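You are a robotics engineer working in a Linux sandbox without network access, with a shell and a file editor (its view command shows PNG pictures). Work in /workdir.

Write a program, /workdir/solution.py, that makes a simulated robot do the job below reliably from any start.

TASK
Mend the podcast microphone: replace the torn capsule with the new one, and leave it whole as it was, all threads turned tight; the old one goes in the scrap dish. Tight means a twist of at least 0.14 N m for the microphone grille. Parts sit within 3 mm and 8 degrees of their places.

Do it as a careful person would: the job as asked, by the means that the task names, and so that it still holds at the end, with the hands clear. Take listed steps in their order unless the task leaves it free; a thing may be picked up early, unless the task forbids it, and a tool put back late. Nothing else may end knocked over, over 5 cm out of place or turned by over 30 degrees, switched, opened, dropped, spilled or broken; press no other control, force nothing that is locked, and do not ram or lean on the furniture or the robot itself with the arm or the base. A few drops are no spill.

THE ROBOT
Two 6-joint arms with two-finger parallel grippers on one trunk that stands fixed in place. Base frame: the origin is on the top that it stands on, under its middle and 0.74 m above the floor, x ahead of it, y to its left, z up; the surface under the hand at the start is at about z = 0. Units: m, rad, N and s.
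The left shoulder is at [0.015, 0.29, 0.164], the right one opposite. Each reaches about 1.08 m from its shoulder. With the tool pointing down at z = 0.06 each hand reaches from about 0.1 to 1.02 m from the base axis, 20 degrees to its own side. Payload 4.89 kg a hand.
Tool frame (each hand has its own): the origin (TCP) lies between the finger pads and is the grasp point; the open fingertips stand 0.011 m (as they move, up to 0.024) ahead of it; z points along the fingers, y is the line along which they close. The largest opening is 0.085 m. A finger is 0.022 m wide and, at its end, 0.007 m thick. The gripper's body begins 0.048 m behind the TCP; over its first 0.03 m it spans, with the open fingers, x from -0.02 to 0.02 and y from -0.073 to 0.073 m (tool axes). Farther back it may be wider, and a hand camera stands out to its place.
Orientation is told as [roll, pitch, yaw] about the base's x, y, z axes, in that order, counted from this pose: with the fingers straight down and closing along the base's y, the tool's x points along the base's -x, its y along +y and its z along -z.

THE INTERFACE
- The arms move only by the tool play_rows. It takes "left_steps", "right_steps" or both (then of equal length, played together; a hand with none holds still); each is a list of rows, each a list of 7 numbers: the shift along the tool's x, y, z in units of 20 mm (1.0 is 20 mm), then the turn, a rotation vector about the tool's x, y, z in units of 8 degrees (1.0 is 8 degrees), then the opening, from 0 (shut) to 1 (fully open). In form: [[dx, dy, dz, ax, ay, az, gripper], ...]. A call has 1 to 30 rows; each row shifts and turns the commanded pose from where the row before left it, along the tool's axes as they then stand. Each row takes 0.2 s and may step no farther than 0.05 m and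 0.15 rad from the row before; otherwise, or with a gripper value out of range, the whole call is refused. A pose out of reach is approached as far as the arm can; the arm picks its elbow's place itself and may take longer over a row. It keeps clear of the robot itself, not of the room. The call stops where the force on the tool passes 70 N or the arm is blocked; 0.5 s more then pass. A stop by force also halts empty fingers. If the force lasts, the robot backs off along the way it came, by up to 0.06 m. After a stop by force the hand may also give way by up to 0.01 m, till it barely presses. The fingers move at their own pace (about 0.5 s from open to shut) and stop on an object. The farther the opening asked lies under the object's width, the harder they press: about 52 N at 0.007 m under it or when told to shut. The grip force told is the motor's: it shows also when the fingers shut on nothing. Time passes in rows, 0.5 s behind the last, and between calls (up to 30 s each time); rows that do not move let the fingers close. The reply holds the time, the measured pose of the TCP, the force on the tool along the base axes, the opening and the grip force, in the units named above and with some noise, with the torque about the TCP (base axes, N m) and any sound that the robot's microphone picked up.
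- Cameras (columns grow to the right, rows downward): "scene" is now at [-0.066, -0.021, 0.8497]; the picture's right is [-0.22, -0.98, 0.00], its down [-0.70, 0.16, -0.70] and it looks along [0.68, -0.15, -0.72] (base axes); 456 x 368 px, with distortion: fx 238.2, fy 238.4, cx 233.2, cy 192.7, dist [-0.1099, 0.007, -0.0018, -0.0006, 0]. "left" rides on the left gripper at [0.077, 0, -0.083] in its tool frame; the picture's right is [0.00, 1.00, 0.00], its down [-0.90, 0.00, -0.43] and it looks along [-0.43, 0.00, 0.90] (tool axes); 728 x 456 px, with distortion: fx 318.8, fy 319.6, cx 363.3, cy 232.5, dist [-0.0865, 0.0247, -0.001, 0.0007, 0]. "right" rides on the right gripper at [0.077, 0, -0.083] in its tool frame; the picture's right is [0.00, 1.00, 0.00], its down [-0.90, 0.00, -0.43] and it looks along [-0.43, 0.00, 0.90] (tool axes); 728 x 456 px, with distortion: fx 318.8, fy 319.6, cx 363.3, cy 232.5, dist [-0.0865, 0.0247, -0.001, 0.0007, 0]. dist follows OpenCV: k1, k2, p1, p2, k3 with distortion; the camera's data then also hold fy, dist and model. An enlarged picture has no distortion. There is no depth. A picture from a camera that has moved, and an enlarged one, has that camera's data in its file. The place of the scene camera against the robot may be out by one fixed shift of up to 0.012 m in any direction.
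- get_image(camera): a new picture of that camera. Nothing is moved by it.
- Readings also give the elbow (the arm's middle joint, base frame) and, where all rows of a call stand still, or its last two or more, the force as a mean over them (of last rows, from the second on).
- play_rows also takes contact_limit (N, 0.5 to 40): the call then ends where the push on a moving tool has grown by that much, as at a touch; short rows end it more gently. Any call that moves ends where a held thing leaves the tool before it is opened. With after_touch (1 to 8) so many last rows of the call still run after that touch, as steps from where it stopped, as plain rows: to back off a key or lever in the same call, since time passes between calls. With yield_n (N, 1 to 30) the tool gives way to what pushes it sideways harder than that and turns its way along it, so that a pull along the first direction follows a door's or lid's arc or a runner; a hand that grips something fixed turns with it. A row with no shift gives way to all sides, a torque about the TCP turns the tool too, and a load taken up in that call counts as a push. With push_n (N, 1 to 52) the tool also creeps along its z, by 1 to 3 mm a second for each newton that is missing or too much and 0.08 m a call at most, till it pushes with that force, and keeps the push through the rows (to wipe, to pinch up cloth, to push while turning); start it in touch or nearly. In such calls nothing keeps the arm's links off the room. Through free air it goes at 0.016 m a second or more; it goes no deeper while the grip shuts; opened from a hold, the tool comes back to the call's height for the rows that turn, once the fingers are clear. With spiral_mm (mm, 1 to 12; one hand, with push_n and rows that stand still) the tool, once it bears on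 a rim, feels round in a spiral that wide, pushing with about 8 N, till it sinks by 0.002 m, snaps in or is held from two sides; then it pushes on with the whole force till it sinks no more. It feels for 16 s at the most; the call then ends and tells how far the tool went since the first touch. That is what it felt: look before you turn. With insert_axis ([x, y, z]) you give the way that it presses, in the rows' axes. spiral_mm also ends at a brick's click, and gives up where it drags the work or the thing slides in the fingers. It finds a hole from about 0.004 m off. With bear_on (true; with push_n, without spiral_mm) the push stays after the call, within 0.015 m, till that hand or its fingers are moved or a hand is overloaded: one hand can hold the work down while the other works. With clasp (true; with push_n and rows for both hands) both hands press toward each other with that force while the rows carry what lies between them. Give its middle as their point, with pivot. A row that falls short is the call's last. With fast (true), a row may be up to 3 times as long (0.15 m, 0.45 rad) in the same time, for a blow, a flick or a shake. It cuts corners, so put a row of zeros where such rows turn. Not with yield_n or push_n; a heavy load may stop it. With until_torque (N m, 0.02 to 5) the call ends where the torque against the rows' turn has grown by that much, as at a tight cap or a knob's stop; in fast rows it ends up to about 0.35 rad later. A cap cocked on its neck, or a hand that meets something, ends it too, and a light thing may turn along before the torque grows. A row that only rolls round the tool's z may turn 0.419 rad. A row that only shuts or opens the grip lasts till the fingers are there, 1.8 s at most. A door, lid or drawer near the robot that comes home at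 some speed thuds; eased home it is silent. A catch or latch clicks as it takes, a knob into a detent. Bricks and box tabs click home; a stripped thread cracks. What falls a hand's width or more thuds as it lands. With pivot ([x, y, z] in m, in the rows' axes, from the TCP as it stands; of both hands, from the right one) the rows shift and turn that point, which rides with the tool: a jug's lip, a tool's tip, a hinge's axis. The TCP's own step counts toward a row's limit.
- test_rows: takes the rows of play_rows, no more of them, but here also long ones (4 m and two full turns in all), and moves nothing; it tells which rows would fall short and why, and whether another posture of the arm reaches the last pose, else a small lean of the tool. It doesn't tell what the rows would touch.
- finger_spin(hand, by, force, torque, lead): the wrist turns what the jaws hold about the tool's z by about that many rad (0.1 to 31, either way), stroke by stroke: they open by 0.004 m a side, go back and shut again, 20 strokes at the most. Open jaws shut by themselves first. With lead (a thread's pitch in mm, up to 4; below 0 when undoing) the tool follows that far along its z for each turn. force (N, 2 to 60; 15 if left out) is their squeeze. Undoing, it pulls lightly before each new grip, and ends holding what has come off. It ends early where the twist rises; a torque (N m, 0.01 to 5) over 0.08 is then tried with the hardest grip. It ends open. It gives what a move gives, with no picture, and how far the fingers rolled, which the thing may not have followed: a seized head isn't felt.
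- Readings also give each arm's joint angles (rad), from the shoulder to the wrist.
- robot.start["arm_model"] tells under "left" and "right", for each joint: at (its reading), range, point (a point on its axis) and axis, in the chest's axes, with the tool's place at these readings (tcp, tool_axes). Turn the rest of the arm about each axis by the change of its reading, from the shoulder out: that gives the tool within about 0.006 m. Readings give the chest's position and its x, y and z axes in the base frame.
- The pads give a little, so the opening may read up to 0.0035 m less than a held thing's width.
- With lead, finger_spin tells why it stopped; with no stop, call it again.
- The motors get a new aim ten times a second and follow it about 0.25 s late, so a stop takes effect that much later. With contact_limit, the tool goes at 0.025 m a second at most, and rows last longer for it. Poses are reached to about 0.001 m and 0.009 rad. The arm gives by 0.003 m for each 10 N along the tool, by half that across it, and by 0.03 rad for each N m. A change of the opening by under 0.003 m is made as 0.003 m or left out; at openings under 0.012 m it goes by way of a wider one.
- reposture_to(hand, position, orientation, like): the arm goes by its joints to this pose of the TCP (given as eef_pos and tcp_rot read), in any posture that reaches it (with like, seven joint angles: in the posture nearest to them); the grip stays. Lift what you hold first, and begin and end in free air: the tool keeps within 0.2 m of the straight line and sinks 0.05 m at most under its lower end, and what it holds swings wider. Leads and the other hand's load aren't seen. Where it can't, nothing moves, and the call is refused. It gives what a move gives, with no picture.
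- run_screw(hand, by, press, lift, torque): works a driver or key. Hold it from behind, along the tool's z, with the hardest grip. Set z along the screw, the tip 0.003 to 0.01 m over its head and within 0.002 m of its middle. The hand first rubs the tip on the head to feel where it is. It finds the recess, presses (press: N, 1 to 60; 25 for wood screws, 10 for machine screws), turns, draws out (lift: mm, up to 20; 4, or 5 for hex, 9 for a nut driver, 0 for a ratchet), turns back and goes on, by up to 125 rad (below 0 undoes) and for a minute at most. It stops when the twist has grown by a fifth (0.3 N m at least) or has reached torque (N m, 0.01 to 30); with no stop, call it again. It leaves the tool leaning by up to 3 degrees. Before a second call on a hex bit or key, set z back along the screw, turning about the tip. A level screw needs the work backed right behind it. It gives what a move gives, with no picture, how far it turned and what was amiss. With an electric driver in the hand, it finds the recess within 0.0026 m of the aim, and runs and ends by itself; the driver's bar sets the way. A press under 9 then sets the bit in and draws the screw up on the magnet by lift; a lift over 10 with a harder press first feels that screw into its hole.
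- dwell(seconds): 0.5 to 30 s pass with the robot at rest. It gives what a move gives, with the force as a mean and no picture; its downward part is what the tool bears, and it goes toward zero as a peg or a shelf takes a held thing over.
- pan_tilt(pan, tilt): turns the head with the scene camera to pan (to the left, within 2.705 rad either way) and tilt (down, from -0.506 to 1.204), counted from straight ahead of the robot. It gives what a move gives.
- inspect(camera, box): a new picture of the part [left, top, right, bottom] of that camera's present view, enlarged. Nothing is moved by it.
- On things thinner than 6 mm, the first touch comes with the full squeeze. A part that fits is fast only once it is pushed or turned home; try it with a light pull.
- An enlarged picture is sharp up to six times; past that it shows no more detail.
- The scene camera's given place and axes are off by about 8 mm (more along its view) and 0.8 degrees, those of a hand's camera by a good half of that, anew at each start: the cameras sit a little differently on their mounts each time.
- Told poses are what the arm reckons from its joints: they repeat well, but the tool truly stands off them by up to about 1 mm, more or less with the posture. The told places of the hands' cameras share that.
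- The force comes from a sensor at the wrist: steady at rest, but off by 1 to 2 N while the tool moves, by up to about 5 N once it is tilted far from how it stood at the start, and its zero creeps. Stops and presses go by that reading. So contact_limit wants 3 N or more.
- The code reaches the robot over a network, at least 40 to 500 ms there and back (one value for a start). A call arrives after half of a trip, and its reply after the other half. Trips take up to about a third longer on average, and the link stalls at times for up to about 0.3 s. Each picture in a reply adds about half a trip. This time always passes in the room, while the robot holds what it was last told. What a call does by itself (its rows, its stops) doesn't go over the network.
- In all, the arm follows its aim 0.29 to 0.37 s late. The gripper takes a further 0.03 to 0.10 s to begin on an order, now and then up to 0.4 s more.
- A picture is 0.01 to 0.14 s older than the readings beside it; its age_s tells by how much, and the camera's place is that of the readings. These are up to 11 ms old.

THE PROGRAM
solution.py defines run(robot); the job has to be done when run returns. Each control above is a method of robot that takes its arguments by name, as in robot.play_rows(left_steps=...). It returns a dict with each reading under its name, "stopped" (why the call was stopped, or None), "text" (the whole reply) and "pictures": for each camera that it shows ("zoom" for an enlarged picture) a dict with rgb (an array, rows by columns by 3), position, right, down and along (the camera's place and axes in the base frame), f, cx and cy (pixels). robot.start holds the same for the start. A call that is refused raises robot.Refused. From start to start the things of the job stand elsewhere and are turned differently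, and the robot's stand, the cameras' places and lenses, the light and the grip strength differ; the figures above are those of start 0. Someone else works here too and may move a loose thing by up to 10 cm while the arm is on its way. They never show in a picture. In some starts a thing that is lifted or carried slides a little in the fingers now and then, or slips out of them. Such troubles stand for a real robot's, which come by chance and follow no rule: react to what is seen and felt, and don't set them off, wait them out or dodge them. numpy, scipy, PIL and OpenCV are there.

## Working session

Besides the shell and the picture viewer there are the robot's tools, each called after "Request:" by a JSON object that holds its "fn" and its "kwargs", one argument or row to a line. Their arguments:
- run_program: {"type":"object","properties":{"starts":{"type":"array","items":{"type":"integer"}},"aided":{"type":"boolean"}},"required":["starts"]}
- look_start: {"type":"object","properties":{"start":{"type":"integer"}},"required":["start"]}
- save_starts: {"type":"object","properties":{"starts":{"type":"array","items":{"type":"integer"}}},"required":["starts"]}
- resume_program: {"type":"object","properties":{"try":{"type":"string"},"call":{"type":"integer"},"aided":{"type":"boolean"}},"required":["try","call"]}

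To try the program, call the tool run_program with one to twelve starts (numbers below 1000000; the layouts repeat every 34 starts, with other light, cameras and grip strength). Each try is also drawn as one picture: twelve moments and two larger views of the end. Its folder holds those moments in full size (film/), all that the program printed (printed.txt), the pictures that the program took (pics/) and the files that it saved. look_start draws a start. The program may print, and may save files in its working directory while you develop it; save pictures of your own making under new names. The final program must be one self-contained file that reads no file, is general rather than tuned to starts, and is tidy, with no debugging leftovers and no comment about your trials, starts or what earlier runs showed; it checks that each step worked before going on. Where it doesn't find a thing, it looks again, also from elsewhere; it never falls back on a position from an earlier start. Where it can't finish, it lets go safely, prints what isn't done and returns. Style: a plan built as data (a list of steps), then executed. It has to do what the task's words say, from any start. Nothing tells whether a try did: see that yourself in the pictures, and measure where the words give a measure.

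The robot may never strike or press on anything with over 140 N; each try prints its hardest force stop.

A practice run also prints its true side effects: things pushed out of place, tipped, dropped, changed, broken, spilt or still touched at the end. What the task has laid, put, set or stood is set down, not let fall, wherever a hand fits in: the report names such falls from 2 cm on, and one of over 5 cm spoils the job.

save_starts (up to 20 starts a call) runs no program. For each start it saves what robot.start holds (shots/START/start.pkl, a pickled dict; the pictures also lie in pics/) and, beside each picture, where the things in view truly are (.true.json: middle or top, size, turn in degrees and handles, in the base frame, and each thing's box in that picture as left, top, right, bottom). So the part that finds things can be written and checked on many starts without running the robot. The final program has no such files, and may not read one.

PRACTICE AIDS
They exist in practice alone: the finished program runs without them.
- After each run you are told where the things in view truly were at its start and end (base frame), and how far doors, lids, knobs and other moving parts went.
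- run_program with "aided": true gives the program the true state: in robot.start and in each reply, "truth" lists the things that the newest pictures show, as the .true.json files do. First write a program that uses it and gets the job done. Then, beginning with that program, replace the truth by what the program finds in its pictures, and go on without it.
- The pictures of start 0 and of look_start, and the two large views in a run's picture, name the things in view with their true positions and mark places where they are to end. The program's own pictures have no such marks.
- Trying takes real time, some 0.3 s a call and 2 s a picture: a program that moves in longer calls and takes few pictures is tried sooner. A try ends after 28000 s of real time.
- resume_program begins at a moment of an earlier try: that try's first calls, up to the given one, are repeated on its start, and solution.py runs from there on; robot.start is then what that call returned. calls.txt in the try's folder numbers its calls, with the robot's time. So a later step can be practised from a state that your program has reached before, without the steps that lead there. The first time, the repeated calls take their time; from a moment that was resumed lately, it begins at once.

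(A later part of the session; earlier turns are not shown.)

```bash
cd /workdir && cat src/45_skills.py src/50_plan.py
```

```text
# ---------------------------------------------------------------- the skills

ROLL = 2.7             # how far the wrist rolls either way
TIPPING = pointing(115 * DEG, -30 * DEG)      # of the hand at the dish, with the arm well off the table
CARRYING = 0.046       # opening at which the empty foam is firmly held
TIGHT = 0.26           # N m, well over what the grille needs


def survey(bench, mic):
    view = bench.find(mic)
    try:
        bench.calibrate()
        bench.trace_mat(view)
    except Setback:
        mic.state = ASTRAY
        raise


def find_spare(bench, capsule):
    holder = bench.holder
    holder.solids = HOLDER_SHAPE + [Raised(solid, HOLDER_SEAT) for solid in capsule.solids]
    bench.find(holder)
    holder.solids = HOLDER_SHAPE
    capsule.position, capsule.axes, capsule.state = holder.position + HOLDER_SEAT * UP, holder.axes, DOWN


def seek(bench, part):
    """Look for a part: on the microphone or in the dish if it was last there, where it was taken from, or anywhere."""
    hand, mic, dish = bench.hand, bench.mic, bench.dish
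    if apart(part.position, mic.position) < 0.04:
        part.position, part.axes, part.state = mic.seat_of(part) + 0.025 * UP, mic.axes, ON
        hand.opening = FULL_OPENING
        bench.hover(mic.position, pointing())
        bench.watch()
        if bench.measure(part, 0.03) > part.plain:
            return
    if part.name == 'torn capsule' and apart(part.position, dish.position) < dish.radius:
        floor = dish.position * FLAT + DISH_FLOOR * UP
        bench.travel(floor + 0.11 * UP, TIPPING)
        view = bench.view(hand, floor, 0.06)
        _, lying, turns = part.stances()[0]
        part.place(floor + 0.006 * UP, lying)
        if bench.confirm(view, part, 0.035, turns):
            part.state = SCRAPPED
            return
    if part.rest:
        (part.position, part.axes), part.state, part.rest = part.rest, DOWN, None
    else:
        part.state = ASTRAY
        bench.find(part)


def grasp(bench, part, axes, squeeze):
    """Go down over the part and close the fingers on it; their flat pads set it square."""
    hand = bench.hand
    hand.opening = part.opening
    hand.go(part.grasp_point(axes), axes, step=0.005, contact_limit=8)
    bench.mic.strip(part)
    hand.grip(squeeze)
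    if not hand.gripping() or abs(hand.width - 2 * part.radius) > 0.008:
        raise Setback(f'the fingers have missed the {part.name}')
    across, axis = hand.axes[:, 1], part.axes[:, 2]
    part.place(part.middle, aligned(part.axes, axis - (axis @ across) * across))


def reach_for(bench, part, axes):
    """Hover over a part on the microphone, with the part's pose known."""
    bench.hand.opening = part.opening
    if part in bench.mic.stack:
        bench.sight_mic(axes)
        part.position, part.axes = bench.mic.seat_of(part), bench.mic.axes
    else:
        bench.hover(part.position, axes)


def lift_clear(bench, part, slack=0.01):
    """Raise a part that has come free, and see that it hangs over the microphone."""
    hand, mic = bench.hand, bench.mic
    hand.take(part, TAKEN)
    bench.let_go()
    hand.go(hand.aim[0] + (mic.top + 0.01 + slack - part.position[2]) * UP, step=0.012, rest=1)
    bench.watch()
    bench.measure(part, slack)
    if part.position[2] < mic.top:
        raise Setback(f'the {part.name} is not clear of the microphone')


def pull_off(bench, foam):
    """Squeezed foam clings to the grille and slides in the fingers; it is off when the squeeze fades."""
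    hand, axes = bench.hand, pointing(foam.yaw)
    reach_for(bench, foam, axes)
    bench.steady()
    grasp(bench, foam, axes, 0.053)
    for height in [0.021] * 2 + [0.01] * 6:
        hand.shift(height, step=0.0055)
        if hand.read('gripper_force') < 4:
            break
    hand.shift(0.01, step=0.0055)
    hand.grip(CARRYING)
    foam.position = hand.position - (foam.hold + SLIDE / 2) * UP
    lift_clear(bench, foam, SLIDE / 2 + 0.005)


def unscrew(bench, grille):
    hand = bench.hand
    reach_for(bench, grille, pointing())
    hand.roll_to(-ROLL)
    hand.tare()
    grasp(bench, grille, hand.aim[1], grille.squeeze)
    for stroke in range(9):
        if not hand.finds_fast(6):
            break
        if stroke:
            hand.grip(grille.opening)
            hand.roll_to(-ROLL)
            hand.grip(grille.squeeze)
        hand.roll_to(ROLL, pitch=PITCH)
    else:
        raise Setback('the grille does not come off')
    grille.position = hand.position - grille.hold * UP
    lift_clear(bench, grille)
    hand.roll_to(hand.wrist(pointing()))


def lift_off(bench, screen):
    reach_for(bench, screen, pointing())
    grasp(bench, screen, pointing(), screen.squeeze)
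    lift_clear(bench, screen)


def unplug(bench, capsule):
    hand, axes = bench.hand, pointing(0, capsule.lean)
    reach_for(bench, capsule, axes)
    bench.steady()
    reach_for(bench, capsule, axes)
    hand.tare()
    grasp(bench, capsule, pointing(heading(capsule.axes), capsule.lean), capsule.squeeze)
    hand.take(capsule, HELD)
    for pull in range(16):
        if (hand.strain(0.004) > -3 and pull > 1) or hand.push < -60:
            break
    if hand.push < -3:
        hand.leave(ON)
        raise Setback(f'the {capsule.name} does not come out')
    hand.shift(0.015)
    bench.let_go()


def release(bench, part):
    """Open the fingers and rise. A part may cling to a pad, so first a gap has to show on both of its sides."""
    hand = bench.hand
    hand.leave(DOWN)
    hand.grip(min(part.opening + 0.01, FULL_OPENING))
    for _ in range(4):
        bench.confirm(bench.view(hand, part.middle, part.height), part, 0.016)
        aside = (part.middle - hand.position) @ hand.axes[:, 1]
        if abs(aside) < hand.width / 2 - part.radius - 0.003:
            break
        hand.go(hand.aim[0] + np.copysign(0.006, aside) * hand.aim[1][:, 1], rest=4)
    hand.go(hand.aim[0] + 0.07 * UP, rest=1)


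def park(bench, part):
    """Set the part down on a free spot of the mat."""
    hand = bench.hand
    axes, bay = hand.resting()
    spot = bench.free_spot(part, bay)
    for _ in range(3):
        bench.make_way(spot)
        bench.hover(*hand.pose_for(spot, axes))
        bench.review()
        before, spot = spot, bench.free_spot(part, bay)
        if apart(before, spot) < 0.025:
            break
    bench.set_down(spot + part.rise(axes) * UP - part.height / 2 * axes[:, 2], axes)
    axes = aligned(part.axes, part.axes[:, 2] * FLAT if part.lying else UP)
    part.place(part.middle * FLAT + (MAT + part.rise(axes)) * UP, axes)
    part.rest = None
    release(bench, part)
    if not bench.confirm(bench.view(hand, part.middle, part.height), part):
        raise Setback(f'the {part.name} is not where it was put')


def put_aside(bench, part):
    """Park a part that is not held as it should be, so that it is looked at afresh."""
    park(bench, part)
    part.state = ASTRAY


def pick_up(bench, part, state=HELD):
    """Take a part from the mat. If it has fallen against another, that one is taken away first."""
    hand = bench.hand
    hand.opening = part.opening
    bench.make_way(part.position)
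    axes = pointing() if part.lying else part.grips()[0]
    bench.hover(part.grasp_point(axes) - 0.06 * axes[:, 2], axes)
    bench.review()
    if part.lying and part.name == 'new capsule':
        raise Setback('the new capsule has fallen over')

    def gap(axes, things=bench.standing(part)):
        return clearance(part.grasp_point(axes), axes, part.opening, things)

    axes = max((axes for axes in part.grips() if abs(hand.wrist(axes)) < ROLL), key=gap)
    for other in bench.standing(part) if part.lying else []:
        if isinstance(other, Part) and not other.keyed and not other.lying and gap(axes, [other]) < 0.002:
            return pick_up(bench, other, TAKEN)
    bench.make_way(part.position)
    bench.hover(part.grasp_point(axes) - 0.06 * axes[:, 2], axes)
    bench.travel(part.grasp_point(axes) - 0.06 * axes[:, 2], axes)
    view = bench.view(hand, part.middle - 0.005 * UP, part.height)
    if not bench.confirm(view, part):
        raise Setback(f'the {part.name} is not where it was')
    if part.name == 'new capsule':
        bench.holder.position = part.position - HOLDER_SEAT * UP
        bench.bearing(view, bench.holder, HOLDER_SHAPE)
        part.axes = bench.holder.axes
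        axes = part.grips()[0]
    part.rest = part.position, part.axes
    grasp(bench, part, axes, part.squeeze)
    hand.take(part, TAKEN if part.tilt > 10 * DEG and not part.keyed else state)
    hand.go(hand.aim[0] + 0.02 * UP, step=0.01)


def scrap(bench, capsule):
    """Lay the capsule in the dish. The hand leans, so that the capsule has not far to tip."""
    hand, dish, axes = bench.hand, bench.dish, TIPPING
    offset = axes @ ((capsule.middle - hand.position) @ hand.axes)
    for _ in range(4):
        place = dish.position
        bench.make_way(place)
        bench.hover(place - offset, axes)
        if not bench.confirm(bench.view(hand, place, 0.09), dish):
            bench.find(dish)
        elif apart(place, dish.position) < 0.01:
            break
    else:
        raise Setback('the dish does not stay in its place')
    bench.set_down((dish.position + capsule.position - capsule.middle) * FLAT + DISH_FLOOR * UP, capsule.axes)
    hand.leave(ASTRAY)
    hand.grip(0.038)
    hand.go(hand.aim[0] - 0.02 * axes[:, 2] + 0.02 * UP)


def hold_over(bench, part, gap, aside=0.0):
    hand, mic = bench.hand, bench.mic
    hand.settle(*hand.pose_for(mic.at(z=mic.top + gap) + aside, mic.axes if part.keyed else hand.righted()), step=0.02)


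def line_up(bench, part):
    """Bring the held part straight over the microphone's top."""
    hand, mic = bench.hand, bench.mic
    bench.sight_mic(hand.pose_for(part.position, hand.righted())[1])
    bench.watch()
    for gap in (part.play, 0.006, 0.006, 0.006):
        hold_over(bench, part, gap)
        if bench.measure(part, gap - 0.003) < part.plain:
            raise Setback(f'the {part.name} does not show as it should in the fingers')
        if gap < 0.01 and apart(part.position, mic.position) < 1.2 * MM and part.tilt < 4 * DEG:
            return hold_over(bench, part, 0.004)
    raise Setback(f'the {part.name} does not line up')


def set_on(bench, part, leeway):
    """Lower the held part onto the microphone, to within the leeway of its seat."""
    line_up(bench, part)
    if bench.hand.lower(bench.mic.seat_of(part)[2], 4) > leeway:
        raise Setback(f'the {part.name} does not go on')


def off_seat(bench, part):
    """Let go of the part, see that it sits straight and in the middle, and tell how far over its seat it is."""
    hand, mic = bench.hand, bench.mic
    hand.grip(part.opening)
    hand.go(hand.aim[0] - 0.02 * hand.aim[1][:, 2])
    hand.settle(mic.seat_of(part) + (part.height + 0.05) * UP, pointing())
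    part.position, part.axes = mic.seat_of(part) + 0.01 * UP, mic.axes
    if bench.measure(part, 0.015) < part.plain or part.tilt > 5 * DEG or apart(part.position, mic.position) > 3 * MM:
        raise Setback(f'the {part.name} does not sit straight')
    return abs(part.position[2] - mic.seat_of(part)[2])


def sign_off(bench, part, miss):
    if miss > 0.002:
        raise Setback(f'the {part.name} sits {miss / MM:.1f} mm from its place')
    bench.mic.dress(bench.mic.stack + [part])
    part.state = FITTED


def plug_in(bench, capsule):
    """Feel the plug into its slot, press it till it snaps in, and try it with a light pull."""
    hand, seat = bench.hand, bench.mic.seat_of(capsule)[2]
    line_up(bench, capsule)
    hand.tare()
    for way in (0, AHEAD, -AHEAD, LEFT, -LEFT):
        hold_over(bench, capsule, 0.003, 1.5 * MM * way)
        if hand.lower(seat, 5) > 0.005:
            hand.wiggle(10)
        if capsule.position[2] < seat + 0.005:
            break
        hand.shift(0.006)
    else:
        raise Setback('the plug does not find its slot')
    for _ in range(16):
        if hand.strain(-0.003) > 48 or 'snap' in str(hand.readings.get('heard')):
            break
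    hand.relax()
    if not hand.finds_fast(3):
        raise Setback('the new capsule has not snapped in')
    hand.leave(ON)
    sign_off(bench, capsule, off_seat(bench, capsule))


def put_on(bench, screen):
    set_on(bench, screen, 0.005)
    bench.hand.leave(ON)
    sign_off(bench, screen, off_seat(bench, screen))


def screw_on(bench, grille):
    hand = bench.hand
    set_on(bench, grille, 0.008)
    hand.leave(ON)
    centre = bench.mic.seat_of(grille) + (grille.hold + 0.002) * UP

    def regrip():
        hand.grip(grille.opening)
        hand.roll_to(ROLL)
        hand.settle(centre, pointing(heading(hand.aim[1])))
        hand.tare()
        hand.grip(0.041)

    for _ in range(10):
        regrip()
        hand.shift(-0.005, step=0.002, contact_limit=4)
        if hand.roll_to(-ROLL, pitch=PITCH, step=0.3, until_torque=0.1):
            regrip()
            if any(not hand.roll(-0.05, rest=2) and hand.twist > TIGHT for _ in range(20)):
                break
    else:
        raise Setback('the grille does not get tight')
    sign_off(bench, grille, off_seat(bench, grille))


def slide_on(bench, foam):
    """Foam goes on straight only from a light grip; once well on, it is let go and pushed home from the top."""
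    hand, mic = bench.hand, bench.mic
    line_up(bench, foam)
    hand.leave(ON)
    hand.shift(-0.04, step=0.005, contact_limit=14)
    miss = off_seat(bench, foam)
    if miss > 0.002:
        hand.grip(0.022)
        hand.move(mic.at(z=mic.seat_of(foam)[2] + foam.height + 0.018), step=0.005, contact_limit=10)
        miss = off_seat(bench, foam)
    sign_off(bench, foam, miss)


def recover(bench, thing):
    """Get the hands free after a setback; what is still in the fingers stays there."""
    hand = bench.hand
    if hand.load and not hand.gripping():
        hand.grip(max(hand.opening - 0.004, 0))
        if not hand.gripping():
            hand.leave(ASTRAY)
    if hand.load and hand.shift(0.02, step=0.003, contact_limit=8):
        hand.leave(ASTRAY)
    if hand.load and not hand.load.keyed:
        hand.load.state = AMISS
        hand.grip(min(hand.opening, CARRYING))
    if not hand.load:
        hand.grip(min(max(hand.width + 0.014, hand.opening), FULL_OPENING))
        if isinstance(thing, Part) and thing not in bench.mic.stack:
            thing.state = ASTRAY
    hand.move(hand.aim[0] * FLAT + max(hand.aim[0][2], bench.safe_height(), 0.26) * UP, step=0.02)
    bench.let_go()


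def withdraw(bench):
    """Set down what the hand still holds, and take both hands away."""
    hand = bench.hand
    if hand.load:
        with suppress(Setback):
            bench.hover(bench.free_spot(hand.load, hand.load.bay), pointing())
        hand.lower(MAT - 0.02, 3)
        hand.leave(DOWN)
        hand.grip(min(hand.width + 0.014, FULL_OPENING))
    hand.move(hand.aim[0] * FLAT + LOOKOUT * UP)
    bench.stand_by()


# ---------------------------------------------------------------- the plan

# A step brings a thing into its goal state; ways names the skill that goes on from each other state.
Step = namedtuple('Step', 'text thing goal ways')

LOOSE = {ASTRAY: seek, DOWN: pick_up, TAKEN: park, AMISS: put_aside}

PLAN = [
    Step('find the microphone', 'microphone', DOWN, {ASTRAY: survey}),
    Step('find the scrap dish', 'dish', DOWN, {ASTRAY: Bench.find}),
    Step('find the new capsule', 'new capsule', DOWN, {ASTRAY: find_spare}),
    Step('take off the foam', 'foam', DOWN, {ON: pull_off, **LOOSE}),
    Step('take off the grille', 'grille', DOWN, {ON: unscrew, **LOOSE}),
    Step('take off the pop screen', 'pop screen', DOWN, {ON: lift_off, **LOOSE}),
    Step('scrap the torn capsule', 'torn capsule', SCRAPPED, {ON: unplug, HELD: scrap, **LOOSE}),
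    Step('plug in the new capsule', 'new capsule', FITTED, {HELD: plug_in, ON: unplug, **LOOSE}),
    Step('put on the pop screen', 'pop screen', FITTED, {HELD: put_on, ON: lift_off, **LOOSE}),
    Step('screw on the grille', 'grille', FITTED, {HELD: screw_on, ON: unscrew, **LOOSE}),
    Step('put on the foam', 'foam', FITTED, {HELD: slide_on, ON: pull_off, **LOOSE}),
]
MOST_SKILLS, MOST_SETBACKS = 40, 12          # in one step, before the job is given up


def carry_out(bench, step, errors):
    """Work on the step's thing, or first on what the hand holds. Tells whether the goal was reached."""
    setbacks = 0
    for _ in range(MOST_SKILLS):
        if bench.things[step.thing].state == step.goal or setbacks == MOST_SETBACKS:
            break
        thing = bench.hand.load or bench.things[step.thing]
        try:
            step.ways[thing.state](bench, thing)
        except errors as setback:
            setbacks += 1
            print(f'Setback in the step "{step.text}": {setback}.')
            with suppress(*errors):
                recover(bench, thing)
    return bench.things[step.thing].state == step.goal


def run(robot):
    bench, errors = Bench(robot), (Setback, robot.Refused)
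    left_over = list(itertools.dropwhile(lambda step: carry_out(bench, step, errors), PLAN))
    with suppress(*errors):
        withdraw(bench)
    print('Not done: ' + '; '.join(step.text for step in left_over) + '.' if left_over else 'The microphone is mended.')
```

```bash
cd /workdir && cat runs/054_start54/printed.txt | head -40; ls runs/054_start54; cat dev/replay.py | head -60; timeout 200 python3 dev/fake.py 2>&1 | tail -5
```

```text
Setback in the step "screw on the grille": the fingers have missed the grille.
The microphone is mended.
calls.txt
film
film.png
pics
printed.txt
rec.pkl
solution.py
"""replay.py RUN [cur]: replays a recorded try with logging into /tmp/log_RUN.txt; overlays in /tmp/ov_RUN.pkl"""
import sys, pickle, cv2, numpy as np, glob, time, builtins
run=sys.argv[1]; cur='cur' in sys.argv[2:]
start,calls=pickle.load(open(f'/workdir/runs/{run}/rec.pkl','rb'))
src=''.join(open(f).read() for f in sorted(glob.glob('/workdir/src/*.py'))) if cur else open(f'/workdir/runs/{run}/solution.py').read().split('# ---- dev wrapper')[0]
old=open(f'/workdir/runs/{run}/solution.py').read().split('# ---- dev wrapper')[0]
if cur and '# ---- experiment' in old: src+='\n'+old[old.index('# ---- experiment'):]
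LOG=open(f'/tmp/log_{run}.txt','w'); np.set_printoptions(precision=1,suppress=True,linewidth=220,floatmode='fixed')
def log(*a): builtins.print(*a,file=LOG)
G={'print':lambda *a: log('!!',*a)}; exec(compile(src,'sol','exec'),G)
NAME={'torn capsule':'torn capsule','new capsule':'new capsule','pop screen':'inner pop screen','grille':'microphone grille','foam':'foam windscreen','microphone':'podcast microphone','dish':'scrap dish'}
truth={}; OV=[]; last=[start]
class End(BaseException): pass
class Robot:
    class Refused(Exception): pass
    def __init__(s): s.start=start; s.i=0
    def __getattr__(s,name):
        def call(**k):
            if s.i>=len(calls): raise End
            n,kk,r=calls[s.i]; s.i+=1
            if n!=name: log('DIVERGED',s.i,n,name); raise End
            if isinstance(r,str): log('REFUSED',r); raise s.Refused(r)
            r=dict(r); r['pictures']={c:{**p,'rgb':cv2.imdecode(p['rgb'],1)} for c,p in r['pictures'].items()}
            for t in r.get('truth') or []:
                if 'centre' in t: truth[t['name']]=t
            if name=='play_rows':
                h='left' if 'left_steps' in k else 'right'; last[0]=r
                log(f"   . #{s.i} t{r['time']} {h[0]} n{len(k[h+'_steps'])}",r[h+'_eef_pos'],r[h+'_tcp_rot'],'F',r.get(h+'_mean force',r[h+'_contact_force']),'Tz',r[h+'_torque'][2],'w',r[h+'_gripper_width'],'g',r[h+'_gripper_force'],r.get('heard') or '',(r['stopped'] or '')[11:75])
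            return r
        return call
def err(b):
    t=truth.get(NAME.get(getattr(b,'name',''),''))
    if not t: return str(b.position*1e3)
    c=b.middle if b.name!='microphone' else b.position+[0,0,0.064]
    return f"err {(c-t['centre'])*1e3} yaw {G['heading'](b.axes)/G['DEG']:.1f}/{t['yaw']-90:.0f} tilt {b.tilt/G['DEG']:.1f}/{t['tilt']}"
def draw(view,bodies,tag):
    im=(255*(view.rgb/255.)**0.7).astype(np.uint8)
    for b in bodies:
        l,n=view.outline(b,5)
        for u,v in view.project(l@b.axes.T+b.position):
            if abs(u)<5000 and abs(v)<5000: cv2.circle(im,(int(round(u*16)),int(round(v*16))),18,(0,255,0),-1,cv2.LINE_AA,4)
    OV.append((f'{len(OV)} {tag}',cv2.imencode('.jpg',im)[1])); return len(OV)-1
fit0=G['fit']
def fit(views,bodies,freedom,*a,**k):
    fit0(views,bodies,freedom,*a,**k); who=sys._getframe(1).f_code.co_name; who=sys._getframe(2).f_code.co_name if who=='seen' else who
    if who=='measure': return
    ids=[draw(v,bodies,who+' '+getattr(bodies[-1],'name','')) for v in views]
    log(f'  > {who} ov{ids}',' | '.join(f"{getattr(b,'name','?')} ag {[round(float(v.agreement(b)[0]),2) for v in views]} {err(b)}" for b in bodies),*[f'mount {m.position*1e3}' for m in freedom if not m.solids])
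G['fit']=fit
VIEWS=[]; view0=G['Bench'].view
def view(bench,arm,*a,**k):
    v=view0(bench,arm,*a,**k); import copy
    st=[]; f=sys._getframe(1)
    while f and f.f_code.co_name!='carry_out':
        if f.f_code.co_name not in('g','<genexpr>','<listcomp>'): st.append(f.f_code.co_name)
        f=f.f_back
    VIEWS.append(dict(who=st,side=arm.side,pic=dict(rgb=cv2.imencode('.png',v.rgb)[1],position=v.origin,right=v.axes[0],down=v.axes[1],along=v.axes[2],f=v.f,cx=v.middle[0],cy=v.middle[1]),
        mount=(arm.mount.position.copy(),arm.mount.axes.copy()),arms={x.side:(x.position,x.axes,x.width) for x in (bench.hand,bench.helper)},
        things={n:(t.position.copy(),t.axes.copy(),t.state) for n,t in bench.things.items()},stack=[p.name for p in bench.mic.stack],truth=copy.deepcopy(truth),ov=len(OV)))
    LAST[:]=LAST[-1:]+[v]; return v
Setback in the step "take off the foam": the helper has missed the microphone.
Setback in the step "take off the foam": the helper has missed the microphone.
Setback in the step "take off the foam": the helper has missed the microphone.
Not done: take off the foam; take off the grille; take off the pop screen; scrap the torn capsule; plug in the new capsule; put on the pop screen; screw on the grille; put on the foam.
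126
```

```bash
cd /workdir && timeout 550 python3 dev/replay.py 054_start54 >/dev/null 2>&1; grep -n '!!' /tmp/log_054_start54.txt; n=$(grep -n '!! Setback' /tmp/log_054_start54.txt | head -1 | cut -d: -f1); sed -n "$((n-22)),$((n+40))p" /tmp/log_054_start54.txt | cut -c1-220
```

```text
270:!! Setback in the step "screw on the grille": the fingers have missed the grille.
395:!! The microphone is mended.
   . #235 t361.3 r n2 [0.5407, -0.0653, 0.214] [0.002, 0.0, -0.003] F [-0.2, -0.4, 0.3] Tz 0.01 w 0.0385 g 18.4  
   . #236 t364.3 r n11 [0.5406, -0.065, 0.166] [0.002, -0.002, -0.003] F [-0.3, 0.1, 0.8] Tz 0.0 w 0.0385 g 17.8  row 11 (right hand): the force on the tool changed by as much as
   . #237 t365.3 r n1 [0.5406, -0.065, 0.166] [0.002, -0.002, -0.003] F [-0.34, -0.15, 0.64] Tz 0.0 w 0.0563 g 0.1  
   . #238 t366.1 r n1 [0.5401, -0.065, 0.1863] [0.002, -0.002, -0.003] F [0.1, 0.0, 0.0] Tz -0.03 w 0.0563 g 0.1  
   . #239 t367.4 r n3 [0.5402, -0.0664, 0.2277] [0.003, 0.005, -0.003] F [-0.4, -0.2, -0.4] Tz -0.01 w 0.0563 g 0.0  
   . #240 t368.4 r n2 [0.5401, -0.0663, 0.2287] [0.002, -0.002, 0.005] F [-0.5, -0.3, -0.6] Tz -0.02 w 0.0563 g 0.1  
  > measure ov[61, 62] mic .5 -66.0  10.0] | pop screen 0.87 [0.84, 0.9] [540.1 -65.5 128.1]
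== pick_up grille t368.4
   . #243 t372.1 r n6 [0.3965, -0.072, 0.2288] [0.002, -0.003, 0.005] F [0.0, -0.2, 0.2] Tz 0.0 w 0.0623 g 0.0  
   . #244 t373.1 r n2 [0.3957, -0.0707, 0.2275] [-0.007, -0.002, -0.003] F [0.0, -0.6, 0.2] Tz 0.0 w 0.0623 g 0.0  
  > confirm ov[63] grille ag [0.79] [395.4 -71.3  10.0]
  > confirm ov[64] foam ag [0.82] [ 395.4 -172.8   10.0]
  > confirm ov[65] microphone ag [0.86] [539.5 -66.0  10.0]
   . #246 t375.6 r n7 [0.3955, -0.0706, 0.2275] [-0.007, 0.002, -0.784] F [-0.1, -0.4, 0.1] Tz 0.01 w 0.0623 g 0.0  
   . #247 t376.6 r n2 [0.3951, -0.0717, 0.2276] [0.0, -0.005, -0.783] F [-0.2, -0.4, 0.1] Tz 0.01 w 0.0623 g 0.1  
   . #248 t378.3 r n5 [0.3958, -0.0714, 0.1146] [-0.002, -0.005, -0.783] F [-0.2, -0.3, 0.5] Tz 0.0 w 0.0623 g 0.1  
   . #249 t379.3 r n2 [0.3959, -0.0715, 0.1134] [0.007, 0.002, -0.792] F [-0.3, -0.3, 0.2] Tz 0.01 w 0.0623 g 0.1  
  > confirm ov[66] grille ag [0.82] [396.1 -71.4  10.0]
   . #251 t382.8 r n13 [0.3954, -0.0715, 0.0539] [0.005, 0.002, -0.792] F [-0.1, -0.3, 0.5] Tz 0.02 w 0.0623 g 0.0  
   . #252 t384.2 r n1 [0.3954, -0.0715, 0.0539] [0.005, 0.002, -0.792] F [-0.18, -0.43, 0.58] Tz 0.02 w 0.0423 g 0.1  
   . #253 t385.1 r n1 [0.3954, -0.0715, 0.0538] [0.005, 0.002, -0.792] F [-0.18, -0.43, 0.6] Tz 0.02 w 0.0423 g 0.1  
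   . #254 t385.9 r n1 [0.3954, -0.0715, 0.0539] [0.005, 0.002, -0.792] F [-0.21, -0.44, 0.56] Tz 0.02 w 0.0423 g 0.0  
!! Setback in the step "screw on the grille": the fingers have missed the grille.
   . #255 t386.9 r n1 [0.3954, -0.0715, 0.0538] [0.005, 0.002, -0.792] F [-0.21, -0.48, 0.57] Tz 0.01 w 0.0563 g 0.0  
   . #256 t389.8 r n11 [0.3944, -0.072, 0.2596] [0.007, 0.0, -0.792] F [-0.1, -0.4, -0.4] Tz -0.02 w 0.0563 g 0.1  
== seek grille t389.8
== pick_up grille t389.8
   . #257 t391.8 r n7 [0.3952, -0.072, 0.228] [0.004, 0.002, -0.007] F [-0.4, -0.8, 0.4] Tz 0.0 w 0.0623 g 0.1  
   . #258 t392.8 r n2 [0.3961, -0.0719, 0.228] [0.004, 0.002, 0.0] F [-0.4, -0.7, 0.4] Tz 0.01 w 0.0623 g 0.1  
  > confirm ov[67] grille ag [0.09] [408.4 -82.4  10.0]
  > discover ov[68] grille ag [0.63] [392.9  23.1  10.0]
  > examine ov[69] grille ag [0.83] [393.5  24.0  10.0]
  > examine ov[70] grille ag [0.52] [392.7  37.8  13.3]
  > examine ov[71] grille ag [0.58] [392.4  21.4  76.0]
  > examine ov[72] grille ag [0.54] [393.8  22.1  69.5]
  > discover ov[73] grille ag [0.43] [370.2   0.3  34.0]
  > examine ov[74] grille ag [0.35] [370.1  -1.0  34.0]
  > examine ov[75] grille ag [0.33] [372.1   0.8  25.8]
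  > examine ov[76] grille ag [0.36] [424.5  57.0  34.0]
  > examine ov[77] grille ag [0.44] [420.2  56.1  23.6]
  > confirm ov[78] foam ag [0.82] [ 395.5 -172.7   10.0]
  > confirm ov[79] microphone ag [0.87] [539.6 -66.0  10.0]
   . #262 t402.3 l n10 [0.6387, 0.3474, 0.4348] [0.002, 0.002, -1.572] F [0.0, 0.3, 0.0] Tz -0.02 w 0.0847 g 0.1  
   . #263 t404.0 r n5 [0.3928, 0.0236, 0.2273] [0.004, 0.002, 0.0] F [-0.1, -0.9, -0.1] Tz -0.02 w 0.0623 g 0.1  
   . #264 t405.0 r n2 [0.3936, 0.0246, 0.2281] [-0.005, -0.007, 0.0] F [-0.2, -0.8, 0.1] Tz -0.01 w 0.0623 g 0.0  
   . #265 t406.6 r n5 [0.3943, 0.0241, 0.1146] [-0.005, -0.007, 0.0] F [-0.2, -0.5, 0.1] Tz 0.01 w 0.0623 g 0.1  
   . #266 t407.6 r n2 [0.3935, 0.024, 0.1137] [0.005, 0.002, 0.0] F [0.1, -0.4, 0.5] Tz 0.02 w 0.0623 g 0.1  
  > confirm ov[80] grille ag [0.79] [393.7  23.7  10.0]
   . #268 t411.2 r n13 [0.3937, 0.0243, 0.0537] [0.004, 0.002, 0.0] F [-0.2, -0.3, 0.3] Tz 0.01 w 0.0623 g 0.1  
   . #269 t412.4 r n1 [0.3937, 0.0243, 0.0539] [0.005, 0.002, 0.0] F [-0.43, -0.41, 0.49] Tz 0.0 w 0.0473 g 21.6  
   . #270 t413.4 r n2 [0.3934, 0.0234, 0.0737] [0.004, 0.002, 0.0] F [-0.4, -0.3, -0.9] Tz -0.02 w 0.0473 g 22.1  
== screw_on grille t413.4
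   . #271 t415.4 r n7 [0.3938, 0.0232, 0.2621] [0.004, 0.002, 0.0] F [-0.3, -0.2, -1.2] Tz -0.02 w 0.0473 g 21.8  
   . #272 t417.5 r n7 [0.5396, -0.0654, 0.262] [0.004, 0.002, 0.0] F [-0.6, -0.2, -1.0] Tz 0.0 w 0.0473 g 21.8  
   . #273 t418.5 r n2 [0.5395, -0.0665, 0.2613] [-0.006, 0.002, 0.002] F [-0.2, -0.4, -0.8] Tz -0.03 w 0.0473 g 22.0  
  > confirm ov[81] microphone ag [0.89] [540.4 -66.1  10.0]
   . #275 t422.0 l n11 [0.5381, 0.071, 0.1818] [-0.004, -0.951, -1.576] F [0.7, 0.7, 0.9] Tz -0.14 w 0.0847 g 0.1  
   . #276 t423.0 r n2 [0.5404, -0.0659, 0.2623] [-0.006, 0.002, 0.002] F [-0.6, -0.6, -0.8] Tz 0.0 w 0.0473 g 21.5  
   . #277 t424.0 r n2 [0.5405, -0.0654, 0.2614] [0.005, 0.002, 0.0] F [-0.6, -0.4, -0.7] Tz 0.0 w 0.0473 g 21.8  
  > measure ov[82, 83] mic .1 -66.2  10.0] | grille 0.77 [0.8, 0.74] [540.7 -65.8 217.6]
   . #280 t426.8 r n3 [0.5398, -0.0652, 0.2269] [0.003, 0.002, 0.002] F [-0.2, -0.3, 0.0] Tz 0.02 w 0.0473 g 21.6  
   . #281 t427.8 r n2 [0.5397, -0.065, 0.2275] [0.003, 0.002, 0.0] F [-0.2, -0.3, -0.2] Tz 0.01 w 0.0473 g 21.2  
  > measure ov[84, 85] mic .2 -66.0  10.0] | grille 0.79 [0.84, 0.74] [540.1 -65.5 183.9]
```

Request:
{"fn": "run_program", "kwargs": {
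  "starts": [1000,1001,1002,1003,1004,1005,1006,1007,1008,1009,1010,1011]
}}

```text
start 1000: the program ran to its end; ended at 600 s after 361 calls; force stops 0; side effects: none; picture: runs/055_start1000/film.png
truly, at the start (base frame, m): foam windscreen middle [0.54, -0.065, 0.164], turned 90.0 degrees; new capsule middle [0.57, 0.135, 0.045], turned 90.0 degrees; microphone grille middle [0.54, -0.065, 0.153], turned 90.0 degrees; scrap dish top [0.56, -0.265, 0.014], turned 90.0 degrees; scrap dish middle [0.56, -0.265, 0.021], turned 90.0 degrees; podcast microphone middle [0.54, -0.065, 0.074], turned 90.0 degrees; podcast microphone tray middle [0.47, -0.065, 0.016], turned 90.0 degrees
truly, at the end (base frame, m): foam windscreen middle [0.539, -0.064, 0.164], turned 85.0 degrees; new capsule middle [0.539, -0.064, 0.151], turned 89.0 degrees; microphone grille middle [0.539, -0.064, 0.153], turned 104.0 degrees; torn capsule middle [0.558, -0.256, 0.02], turned -156.0 degrees; scrap dish top [0.56, -0.265, 0.014], turned 90.0 degrees; podcast microphone middle [0.539, -0.064, 0.074], turned 90.0 degrees; podcast microphone tray middle [0.47, -0.065, 0.016], turned 90.0 degrees; scrap dish middle [0.56, -0.265, 0.021], turned 90.0 degrees; microphone leaflet middle [0.175, -0.01, 0.133], turned 93.0 degrees
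The microphone is mended.

start 1001: the program ran to its end; ended at 1248 s after 607 calls; force stops 0; side effects: none; picture: runs/055_start1001/film.png
truly, at the start (base frame, m): foam windscreen middle [0.59, -0.015, 0.164], turned 90.0 degrees; new capsule middle [0.62, 0.185, 0.045], turned 90.0 degrees; microphone grille middle [0.59, -0.015, 0.153], turned 90.0 degrees; scrap dish top [0.61, -0.215, 0.014], turned 90.0 degrees; podcast microphone middle [0.59, -0.015, 0.074], turned 90.0 degrees; scrap dish middle [0.61, -0.215, 0.021], turned 90.0 degrees; podcast microphone tray middle [0.52, -0.015, 0.016], turned 90.0 degrees
truly, at the end (base frame, m): foam windscreen middle [0.448, -0.119, 0.042], turned 90.0 degrees; new capsule middle [0.589, -0.022, 0.151], turned 48.0 degrees; microphone grille middle [0.589, -0.022, 0.153], turned 48.0 degrees; torn capsule middle [0.605, -0.205, 0.02], turned -156.0 degrees; scrap dish top [0.61, -0.215, 0.014], turned 90.0 degrees; microphone leaflet middle [0.21, 0.008, 0.133], turned 87.0 degrees; podcast microphone middle [0.588, -0.022, 0.074], turned 48.0 degrees; podcast microphone tray middle [0.52, -0.015, 0.016], turned 90.0 degrees; scrap dish middle [0.61, -0.215, 0.021], turned 90.0 degrees
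Setback in the step "put on the pop screen": the pop screen is not where it was.
Setback in the step "screw on the grille": the microphone is not in its place.
Setback in the step "screw on the grille": the microphone is not in its place.
Setback in the step "screw on the grille": the grille is not where it was.
Setback in the step "screw on the grille": the grille is not to be seen.
Setback in the step "screw on the grille": the grille is not to be seen.
Setback in the step "screw on the grille": the grille is not to be seen.
Setback in the step "screw on the grille": the grille is not to be seen.
Setback in the step "screw on the grille": the grille is not to be seen.
Setback in the step "screw on the grille": the grille is not to be seen.
Setback in the step "screw on the grille": the grille is not to be seen.
Setback in the step "screw on the grille": the grille is not to be seen.
Setback in the step "screw on the grille": the grille is not to be seen.
Not done: screw on the grille; put on the foam.

start 1002: the program ran to its end; ended at 685 s after 366 calls; force stops 0; side effects: none; picture: runs/055_start1002/film.png
truly, at the start (base frame, m): foam windscreen middle [0.59, -0.065, 0.164], turned 90.0 degrees; new capsule middle [0.62, 0.135, 0.045], turned 90.0 degrees; microphone grille middle [0.59, -0.065, 0.153], turned 90.0 degrees; scrap dish top [0.61, -0.265, 0.014], turned 90.0 degrees; scrap dish middle [0.61, -0.265, 0.021], turned 90.0 degrees; podcast microphone middle [0.59, -0.065, 0.074], turned 90.0 degrees; podcast microphone tray middle [0.52, -0.065, 0.016], turned 90.0 degrees; microphone leaflet middle [0.194, -0.138, 0.133], turned 89.0 degrees
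truly, at the end (base frame, m): foam windscreen middle [0.587, -0.065, 0.164], turned 91.0 degrees; new capsule middle [0.587, -0.064, 0.151], turned 93.0 degrees; microphone grille middle [0.587, -0.064, 0.153], turned 114.0 degrees; torn capsule middle [0.607, -0.259, 0.02], turned -155.0 degrees; scrap dish top [0.61, -0.265, 0.014], turned 90.0 degrees; podcast microphone middle [0.587, -0.064, 0.074], turned 92.0 degrees; podcast microphone tray middle [0.52, -0.065, 0.016], turned 90.0 degrees; scrap dish middle [0.61, -0.265, 0.021], turned 90.0 degrees
The microphone is mended.

start 1003: the program ran to its end; ended at 623 s after 378 calls; force stops 0; side effects: none; picture: runs/055_start1003/film.png
truly, at the start (base frame, m): foam windscreen middle [0.54, -0.065, 0.164], turned 90.0 degrees; new capsule middle [0.57, 0.135, 0.045], turned 90.0 degrees; microphone grille middle [0.54, -0.065, 0.153], turned 90.0 degrees; scrap dish top [0.56, -0.265, 0.014], turned 90.0 degrees; scrap dish middle [0.56, -0.265, 0.021], turned 90.0 degrees; microphone leaflet middle [0.178, -0.096, 0.133], turned 86.0 degrees; podcast microphone middle [0.54, -0.065, 0.074], turned 90.0 degrees; podcast microphone tray middle [0.47, -0.065, 0.016], turned 90.0 degrees
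truly, at the end (base frame, m): foam windscreen middle [0.541, -0.066, 0.164], turned 98.0 degrees; new capsule middle [0.541, -0.066, 0.151], turned 91.0 degrees; microphone grille middle [0.541, -0.066, 0.153], turned 99.0 degrees; torn capsule middle [0.557, -0.258, 0.02], turned -154.0 degrees; scrap dish top [0.56, -0.265, 0.014], turned 90.0 degrees; podcast microphone middle [0.541, -0.066, 0.074], turned 91.0 degrees; podcast microphone tray middle [0.47, -0.065, 0.016], turned 90.0 degrees; scrap dish middle [0.56, -0.265, 0.021], turned 90.0 degrees; microphone leaflet middle [0.178, -0.096, 0.133], turned 86.0 degrees
Setback in the step "put on the pop screen": the pop screen is not where it was.
The microphone is mended.

start 1004: the program ran to its end; ended at 675 s after 361 calls; force stops 0; side effects: none; picture: runs/055_start1004/film.png
truly, at the start (base frame, m): foam windscreen middle [0.59, -0.065, 0.164], turned 90.0 degrees; new capsule middle [0.62, 0.135, 0.045], turned 90.0 degrees; microphone grille middle [0.59, -0.065, 0.153], turned 90.0 degrees; scrap dish top [0.61, -0.265, 0.014], turned 90.0 degrees; scrap dish middle [0.61, -0.265, 0.021], turned 90.0 degrees; podcast microphone middle [0.59, -0.065, 0.074], turned 90.0 degrees; podcast microphone tray middle [0.52, -0.065, 0.016], turned 90.0 degrees; microphone leaflet middle [0.214, -0.07, 0.133], turned 87.0 degrees
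truly, at the end (base frame, m): foam windscreen middle [0.589, -0.065, 0.164], turned 83.0 degrees; new capsule middle [0.589, -0.065, 0.151], turned 90.0 degrees; microphone grille middle [0.589, -0.065, 0.153], turned 103.0 degrees; torn capsule middle [0.612, -0.257, 0.02], turned -155.0 degrees; scrap dish top [0.61, -0.265, 0.014], turned 90.0 degrees; podcast microphone middle [0.589, -0.065, 0.074], turned 90.0 degrees; podcast microphone tray middle [0.52, -0.065, 0.016], turned 90.0 degrees; scrap dish middle [0.61, -0.265, 0.021], turned 90.0 degrees; microphone leaflet middle [0.214, -0.07, 0.133], turned 87.0 degrees
The microphone is mended.

start 1005: the program ran to its end; ended at 554 s after 367 calls; force stops 0; side effects: none; picture: runs/055_start1005/film.png
truly, at the start (base frame, m): foam windscreen middle [0.59, -0.015, 0.164], turned 90.0 degrees; new capsule middle [0.62, 0.185, 0.045], turned 90.0 degrees; microphone grille middle [0.59, -0.015, 0.153], turned 90.0 degrees; scrap dish top [0.61, -0.215, 0.014], turned 90.0 degrees; scrap dish middle [0.61, -0.215, 0.021], turned 90.0 degrees; podcast microphone middle [0.59, -0.015, 0.074], turned 90.0 degrees; podcast microphone tray middle [0.52, -0.015, 0.016], turned 90.0 degrees
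truly, at the end (base frame, m): foam windscreen middle [0.592, -0.014, 0.164], turned 94.0 degrees; new capsule middle [0.593, -0.014, 0.151], turned 91.0 degrees; microphone grille middle [0.593, -0.014, 0.153], turned 103.0 degrees; torn capsule middle [0.607, -0.21, 0.02], turned -154.0 degrees; scrap dish top [0.61, -0.215, 0.014], turned 90.0 degrees; podcast microphone middle [0.593, -0.014, 0.074], turned 91.0 degrees; podcast microphone tray middle [0.52, -0.015, 0.016], turned 90.0 degrees; scrap dish middle [0.61, -0.215, 0.021], turned 90.0 degrees
The microphone is mended.

start 1006: the program ran to its end; ended at 714 s after 385 calls; force stops 0; side effects: none; picture: runs/055_start1006/film.png
truly, at the start (base frame, m): foam windscreen middle [0.54, -0.065, 0.164], turned 90.0 degrees; new capsule middle [0.57, 0.135, 0.045], turned 90.0 degrees; microphone grille middle [0.54, -0.065, 0.153], turned 90.0 degrees; scrap dish top [0.56, -0.265, 0.014], turned 90.0 degrees; scrap dish middle [0.56, -0.265, 0.021], turned 90.0 degrees; podcast microphone middle [0.54, -0.065, 0.074], turned 90.0 degrees; podcast microphone tray middle [0.47, -0.065, 0.016], turned 90.0 degrees; microphone leaflet middle [0.181, -0.002, 0.133], turned 93.0 degrees
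truly, at the end (base frame, m): foam windscreen middle [0.544, -0.065, 0.164], turned 101.0 degrees; new capsule middle [0.543, -0.066, 0.151], turned 91.0 degrees; microphone grille middle [0.543, -0.066, 0.153], turned 103.0 degrees; torn capsule middle [0.559, -0.264, 0.02], turned -162.0 degrees; scrap dish top [0.561, -0.265, 0.014], turned 90.0 degrees; podcast microphone middle [0.543, -0.066, 0.074], turned 91.0 degrees; podcast microphone tray middle [0.47, -0.065, 0.016], turned 90.0 degrees; scrap dish middle [0.561, -0.265, 0.021], turned 90.0 degrees; microphone leaflet middle [0.181, -0.002, 0.133], turned 93.0 degrees
Setback in the step "put on the pop screen": the pop screen is not where it was.
The microphone is mended.

start 1007: the program ran to its end; ended at 606 s after 358 calls; force stops 0; side effects: none; picture: runs/055_start1007/film.png
truly, at the start (base frame, m): foam windscreen middle [0.59, -0.015, 0.164], turned 90.0 degrees; new capsule middle [0.62, 0.185, 0.045], turned 90.0 degrees; microphone grille middle [0.59, -0.015, 0.153], turned 90.0 degrees; scrap dish top [0.61, -0.215, 0.014], turned 90.0 degrees; podcast microphone middle [0.59, -0.015, 0.074], turned 90.0 degrees; scrap dish middle [0.61, -0.215, 0.021], turned 90.0 degrees; podcast microphone tray middle [0.52, -0.015, 0.016], turned 90.0 degrees
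truly, at the end (base frame, m): foam windscreen middle [0.589, -0.015, 0.164], turned 88.0 degrees; new capsule middle [0.589, -0.015, 0.151], turned 92.0 degrees; microphone grille middle [0.589, -0.015, 0.153], turned 89.0 degrees; torn capsule middle [0.605, -0.208, 0.02], turned -155.0 degrees; scrap dish top [0.61, -0.215, 0.014], turned 90.0 degrees; podcast microphone middle [0.589, -0.015, 0.074], turned 92.0 degrees; podcast microphone tray middle [0.52, -0.015, 0.016], turned 90.0 degrees; scrap dish middle [0.61, -0.215, 0.021], turned 90.0 degrees
The microphone is mended.

start 1008: the program ran to its end; ended at 601 s after 364 calls; force stops 0; side effects: none; picture: runs/055_start1008/film.png
truly, at the start (base frame, m): foam windscreen middle [0.59, -0.015, 0.164], turned 90.0 degrees; new capsule middle [0.62, 0.185, 0.045], turned 90.0 degrees; microphone grille middle [0.59, -0.015, 0.153], turned 90.0 degrees; scrap dish top [0.61, -0.215, 0.014], turned 90.0 degrees; scrap dish middle [0.61, -0.215, 0.021], turned 90.0 degrees; podcast microphone middle [0.59, -0.015, 0.074], turned 90.0 degrees; podcast microphone tray middle [0.52, -0.015, 0.016], turned 90.0 degrees
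truly, at the end (base frame, m): foam windscreen middle [0.59, -0.015, 0.164], turned 89.0 degrees; new capsule middle [0.591, -0.015, 0.151], turned 91.0 degrees; microphone grille middle [0.591, -0.015, 0.153], turned 105.0 degrees; torn capsule middle [0.604, -0.205, 0.02], turned -165.0 degrees; scrap dish top [0.61, -0.215, 0.014], turned 90.0 degrees; podcast microphone middle [0.591, -0.015, 0.074], turned 91.0 degrees; podcast microphone tray middle [0.52, -0.015, 0.016], turned 90.0 degrees; scrap dish middle [0.61, -0.215, 0.021], turned 90.0 degrees
The microphone is mended.

start 1009: the program ran to its end; ended at 773 s after 433 calls; force stops 0; side effects: none; picture: runs/055_start1009/film.png
truly, at the start (base frame, m): foam windscreen middle [0.59, -0.065, 0.164], turned 90.0 degrees; new capsule middle [0.62, 0.135, 0.045], turned 90.0 degrees; microphone grille middle [0.59, -0.065, 0.153], turned 90.0 degrees; scrap dish top [0.61, -0.265, 0.014], turned 90.0 degrees; microphone leaflet middle [0.182, -0.11, 0.133], turned 83.0 degrees; podcast microphone tray middle [0.52, -0.065, 0.016], turned 90.0 degrees; podcast microphone middle [0.59, -0.065, 0.074], turned 90.0 degrees; scrap dish middle [0.61, -0.265, 0.021], turned 90.0 degrees
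truly, at the end (base frame, m): foam windscreen middle [0.593, -0.063, 0.164], turned -16.0 degrees; new capsule middle [0.593, -0.063, 0.151], turned 87.0 degrees; microphone grille middle [0.593, -0.063, 0.153], turned 70.0 degrees; torn capsule middle [0.606, -0.265, 0.02], turned -155.0 degrees; scrap dish top [0.61, -0.265, 0.014], turned 90.0 degrees; podcast microphone middle [0.593, -0.063, 0.074], turned 87.0 degrees; podcast microphone tray middle [0.521, -0.065, 0.016], turned 90.0 degrees; scrap dish middle [0.61, -0.265, 0.021], turned 90.0 degrees
Setback in the step "take off the foam": the foam has left the fingers.
The microphone is mended.

start 1010: the program ran to its end; ended at 673 s after 379 calls; force stops 0; side effects: none; picture: runs/055_start1010/film.png
truly, at the start (base frame, m): foam windscreen middle [0.54, -0.065, 0.164], turned 90.0 degrees; new capsule middle [0.57, 0.135, 0.045], turned 90.0 degrees; microphone grille middle [0.54, -0.065, 0.153], turned 90.0 degrees; scrap dish top [0.56, -0.265, 0.014], turned 90.0 degrees; scrap dish middle [0.56, -0.265, 0.021], turned 90.0 degrees; podcast microphone middle [0.54, -0.065, 0.074], turned 90.0 degrees; podcast microphone tray middle [0.47, -0.065, 0.016], turned 90.0 degrees
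truly, at the end (base frame, m): foam windscreen middle [0.541, -0.065, 0.164], turned 85.0 degrees; new capsule middle [0.54, -0.065, 0.151], turned 91.0 degrees; microphone grille middle [0.54, -0.065, 0.153], turned 118.0 degrees; torn capsule middle [0.559, -0.261, 0.02], turned -156.0 degrees; scrap dish top [0.56, -0.265, 0.014], turned 90.0 degrees; podcast microphone middle [0.54, -0.065, 0.074], turned 92.0 degrees; podcast microphone tray middle [0.47, -0.065, 0.016], turned 90.0 degrees; scrap dish middle [0.56, -0.265, 0.021], turned 90.0 degrees; microphone leaflet middle [0.184, 0.019, 0.133], turned 91.0 degrees
Setback in the step "put on the pop screen": the pop screen is not where it was.
The microphone is mended.

start 1011: the program ran to its end; ended at 634 s after 372 calls; force stops 0; side effects: none; picture: runs/055_start1011/film.png
truly, at the start (base frame, m): foam windscreen middle [0.59, 0.035, 0.164], turned 90.0 degrees; new capsule middle [0.62, 0.235, 0.045], turned 90.0 degrees; microphone grille middle [0.59, 0.035, 0.153], turned 90.0 degrees; scrap dish top [0.61, -0.165, 0.014], turned 90.0 degrees; scrap dish middle [0.61, -0.165, 0.021], turned 90.0 degrees; podcast microphone middle [0.59, 0.035, 0.074], turned 90.0 degrees; podcast microphone tray middle [0.52, 0.035, 0.016], turned 90.0 degrees; reel deck zero button middle [0.592, -0.625, 0.154], slid to -0.0 (shut 0.0, open 0.002); reel deck stop button middle [0.634, -0.625, 0.154], slid to -0.0 (shut 0.0, open 0.002); reel deck play button middle [0.676, -0.625, 0.154], slid to -0.0 (shut 0.0, open 0.002)
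truly, at the end (base frame, m): foam windscreen middle [0.587, 0.034, 0.164], turned 83.0 degrees; new capsule middle [0.588, 0.034, 0.151], turned 91.0 degrees; microphone grille middle [0.588, 0.034, 0.153], turned 61.0 degrees; torn capsule middle [0.604, -0.157, 0.02], turned -156.0 degrees; scrap dish top [0.61, -0.165, 0.014], turned 90.0 degrees; podcast microphone middle [0.588, 0.034, 0.074], turned 91.0 degrees; podcast microphone tray middle [0.52, 0.035, 0.016], turned 90.0 degrees; scrap dish middle [0.61, -0.165, 0.021], turned 90.0 degrees
truly, parts that move: reel deck zero button slides from 0 (shut) to 2 (open) mm: -0 at the start, -0 to -0 on the way, -0 at the end; reel deck stop button slides from 0 (shut) to 2 (open) mm: -0 at the start, -0 to -0 on the way, -0 at the end; reel deck play button slides from 0 (shut) to 2 (open) mm: -0 at the start, -0 to -0 on the way, -0 at the end
Setback in the step "screw on the grille": the right hand met something on its way.
The microphone is mended.
```

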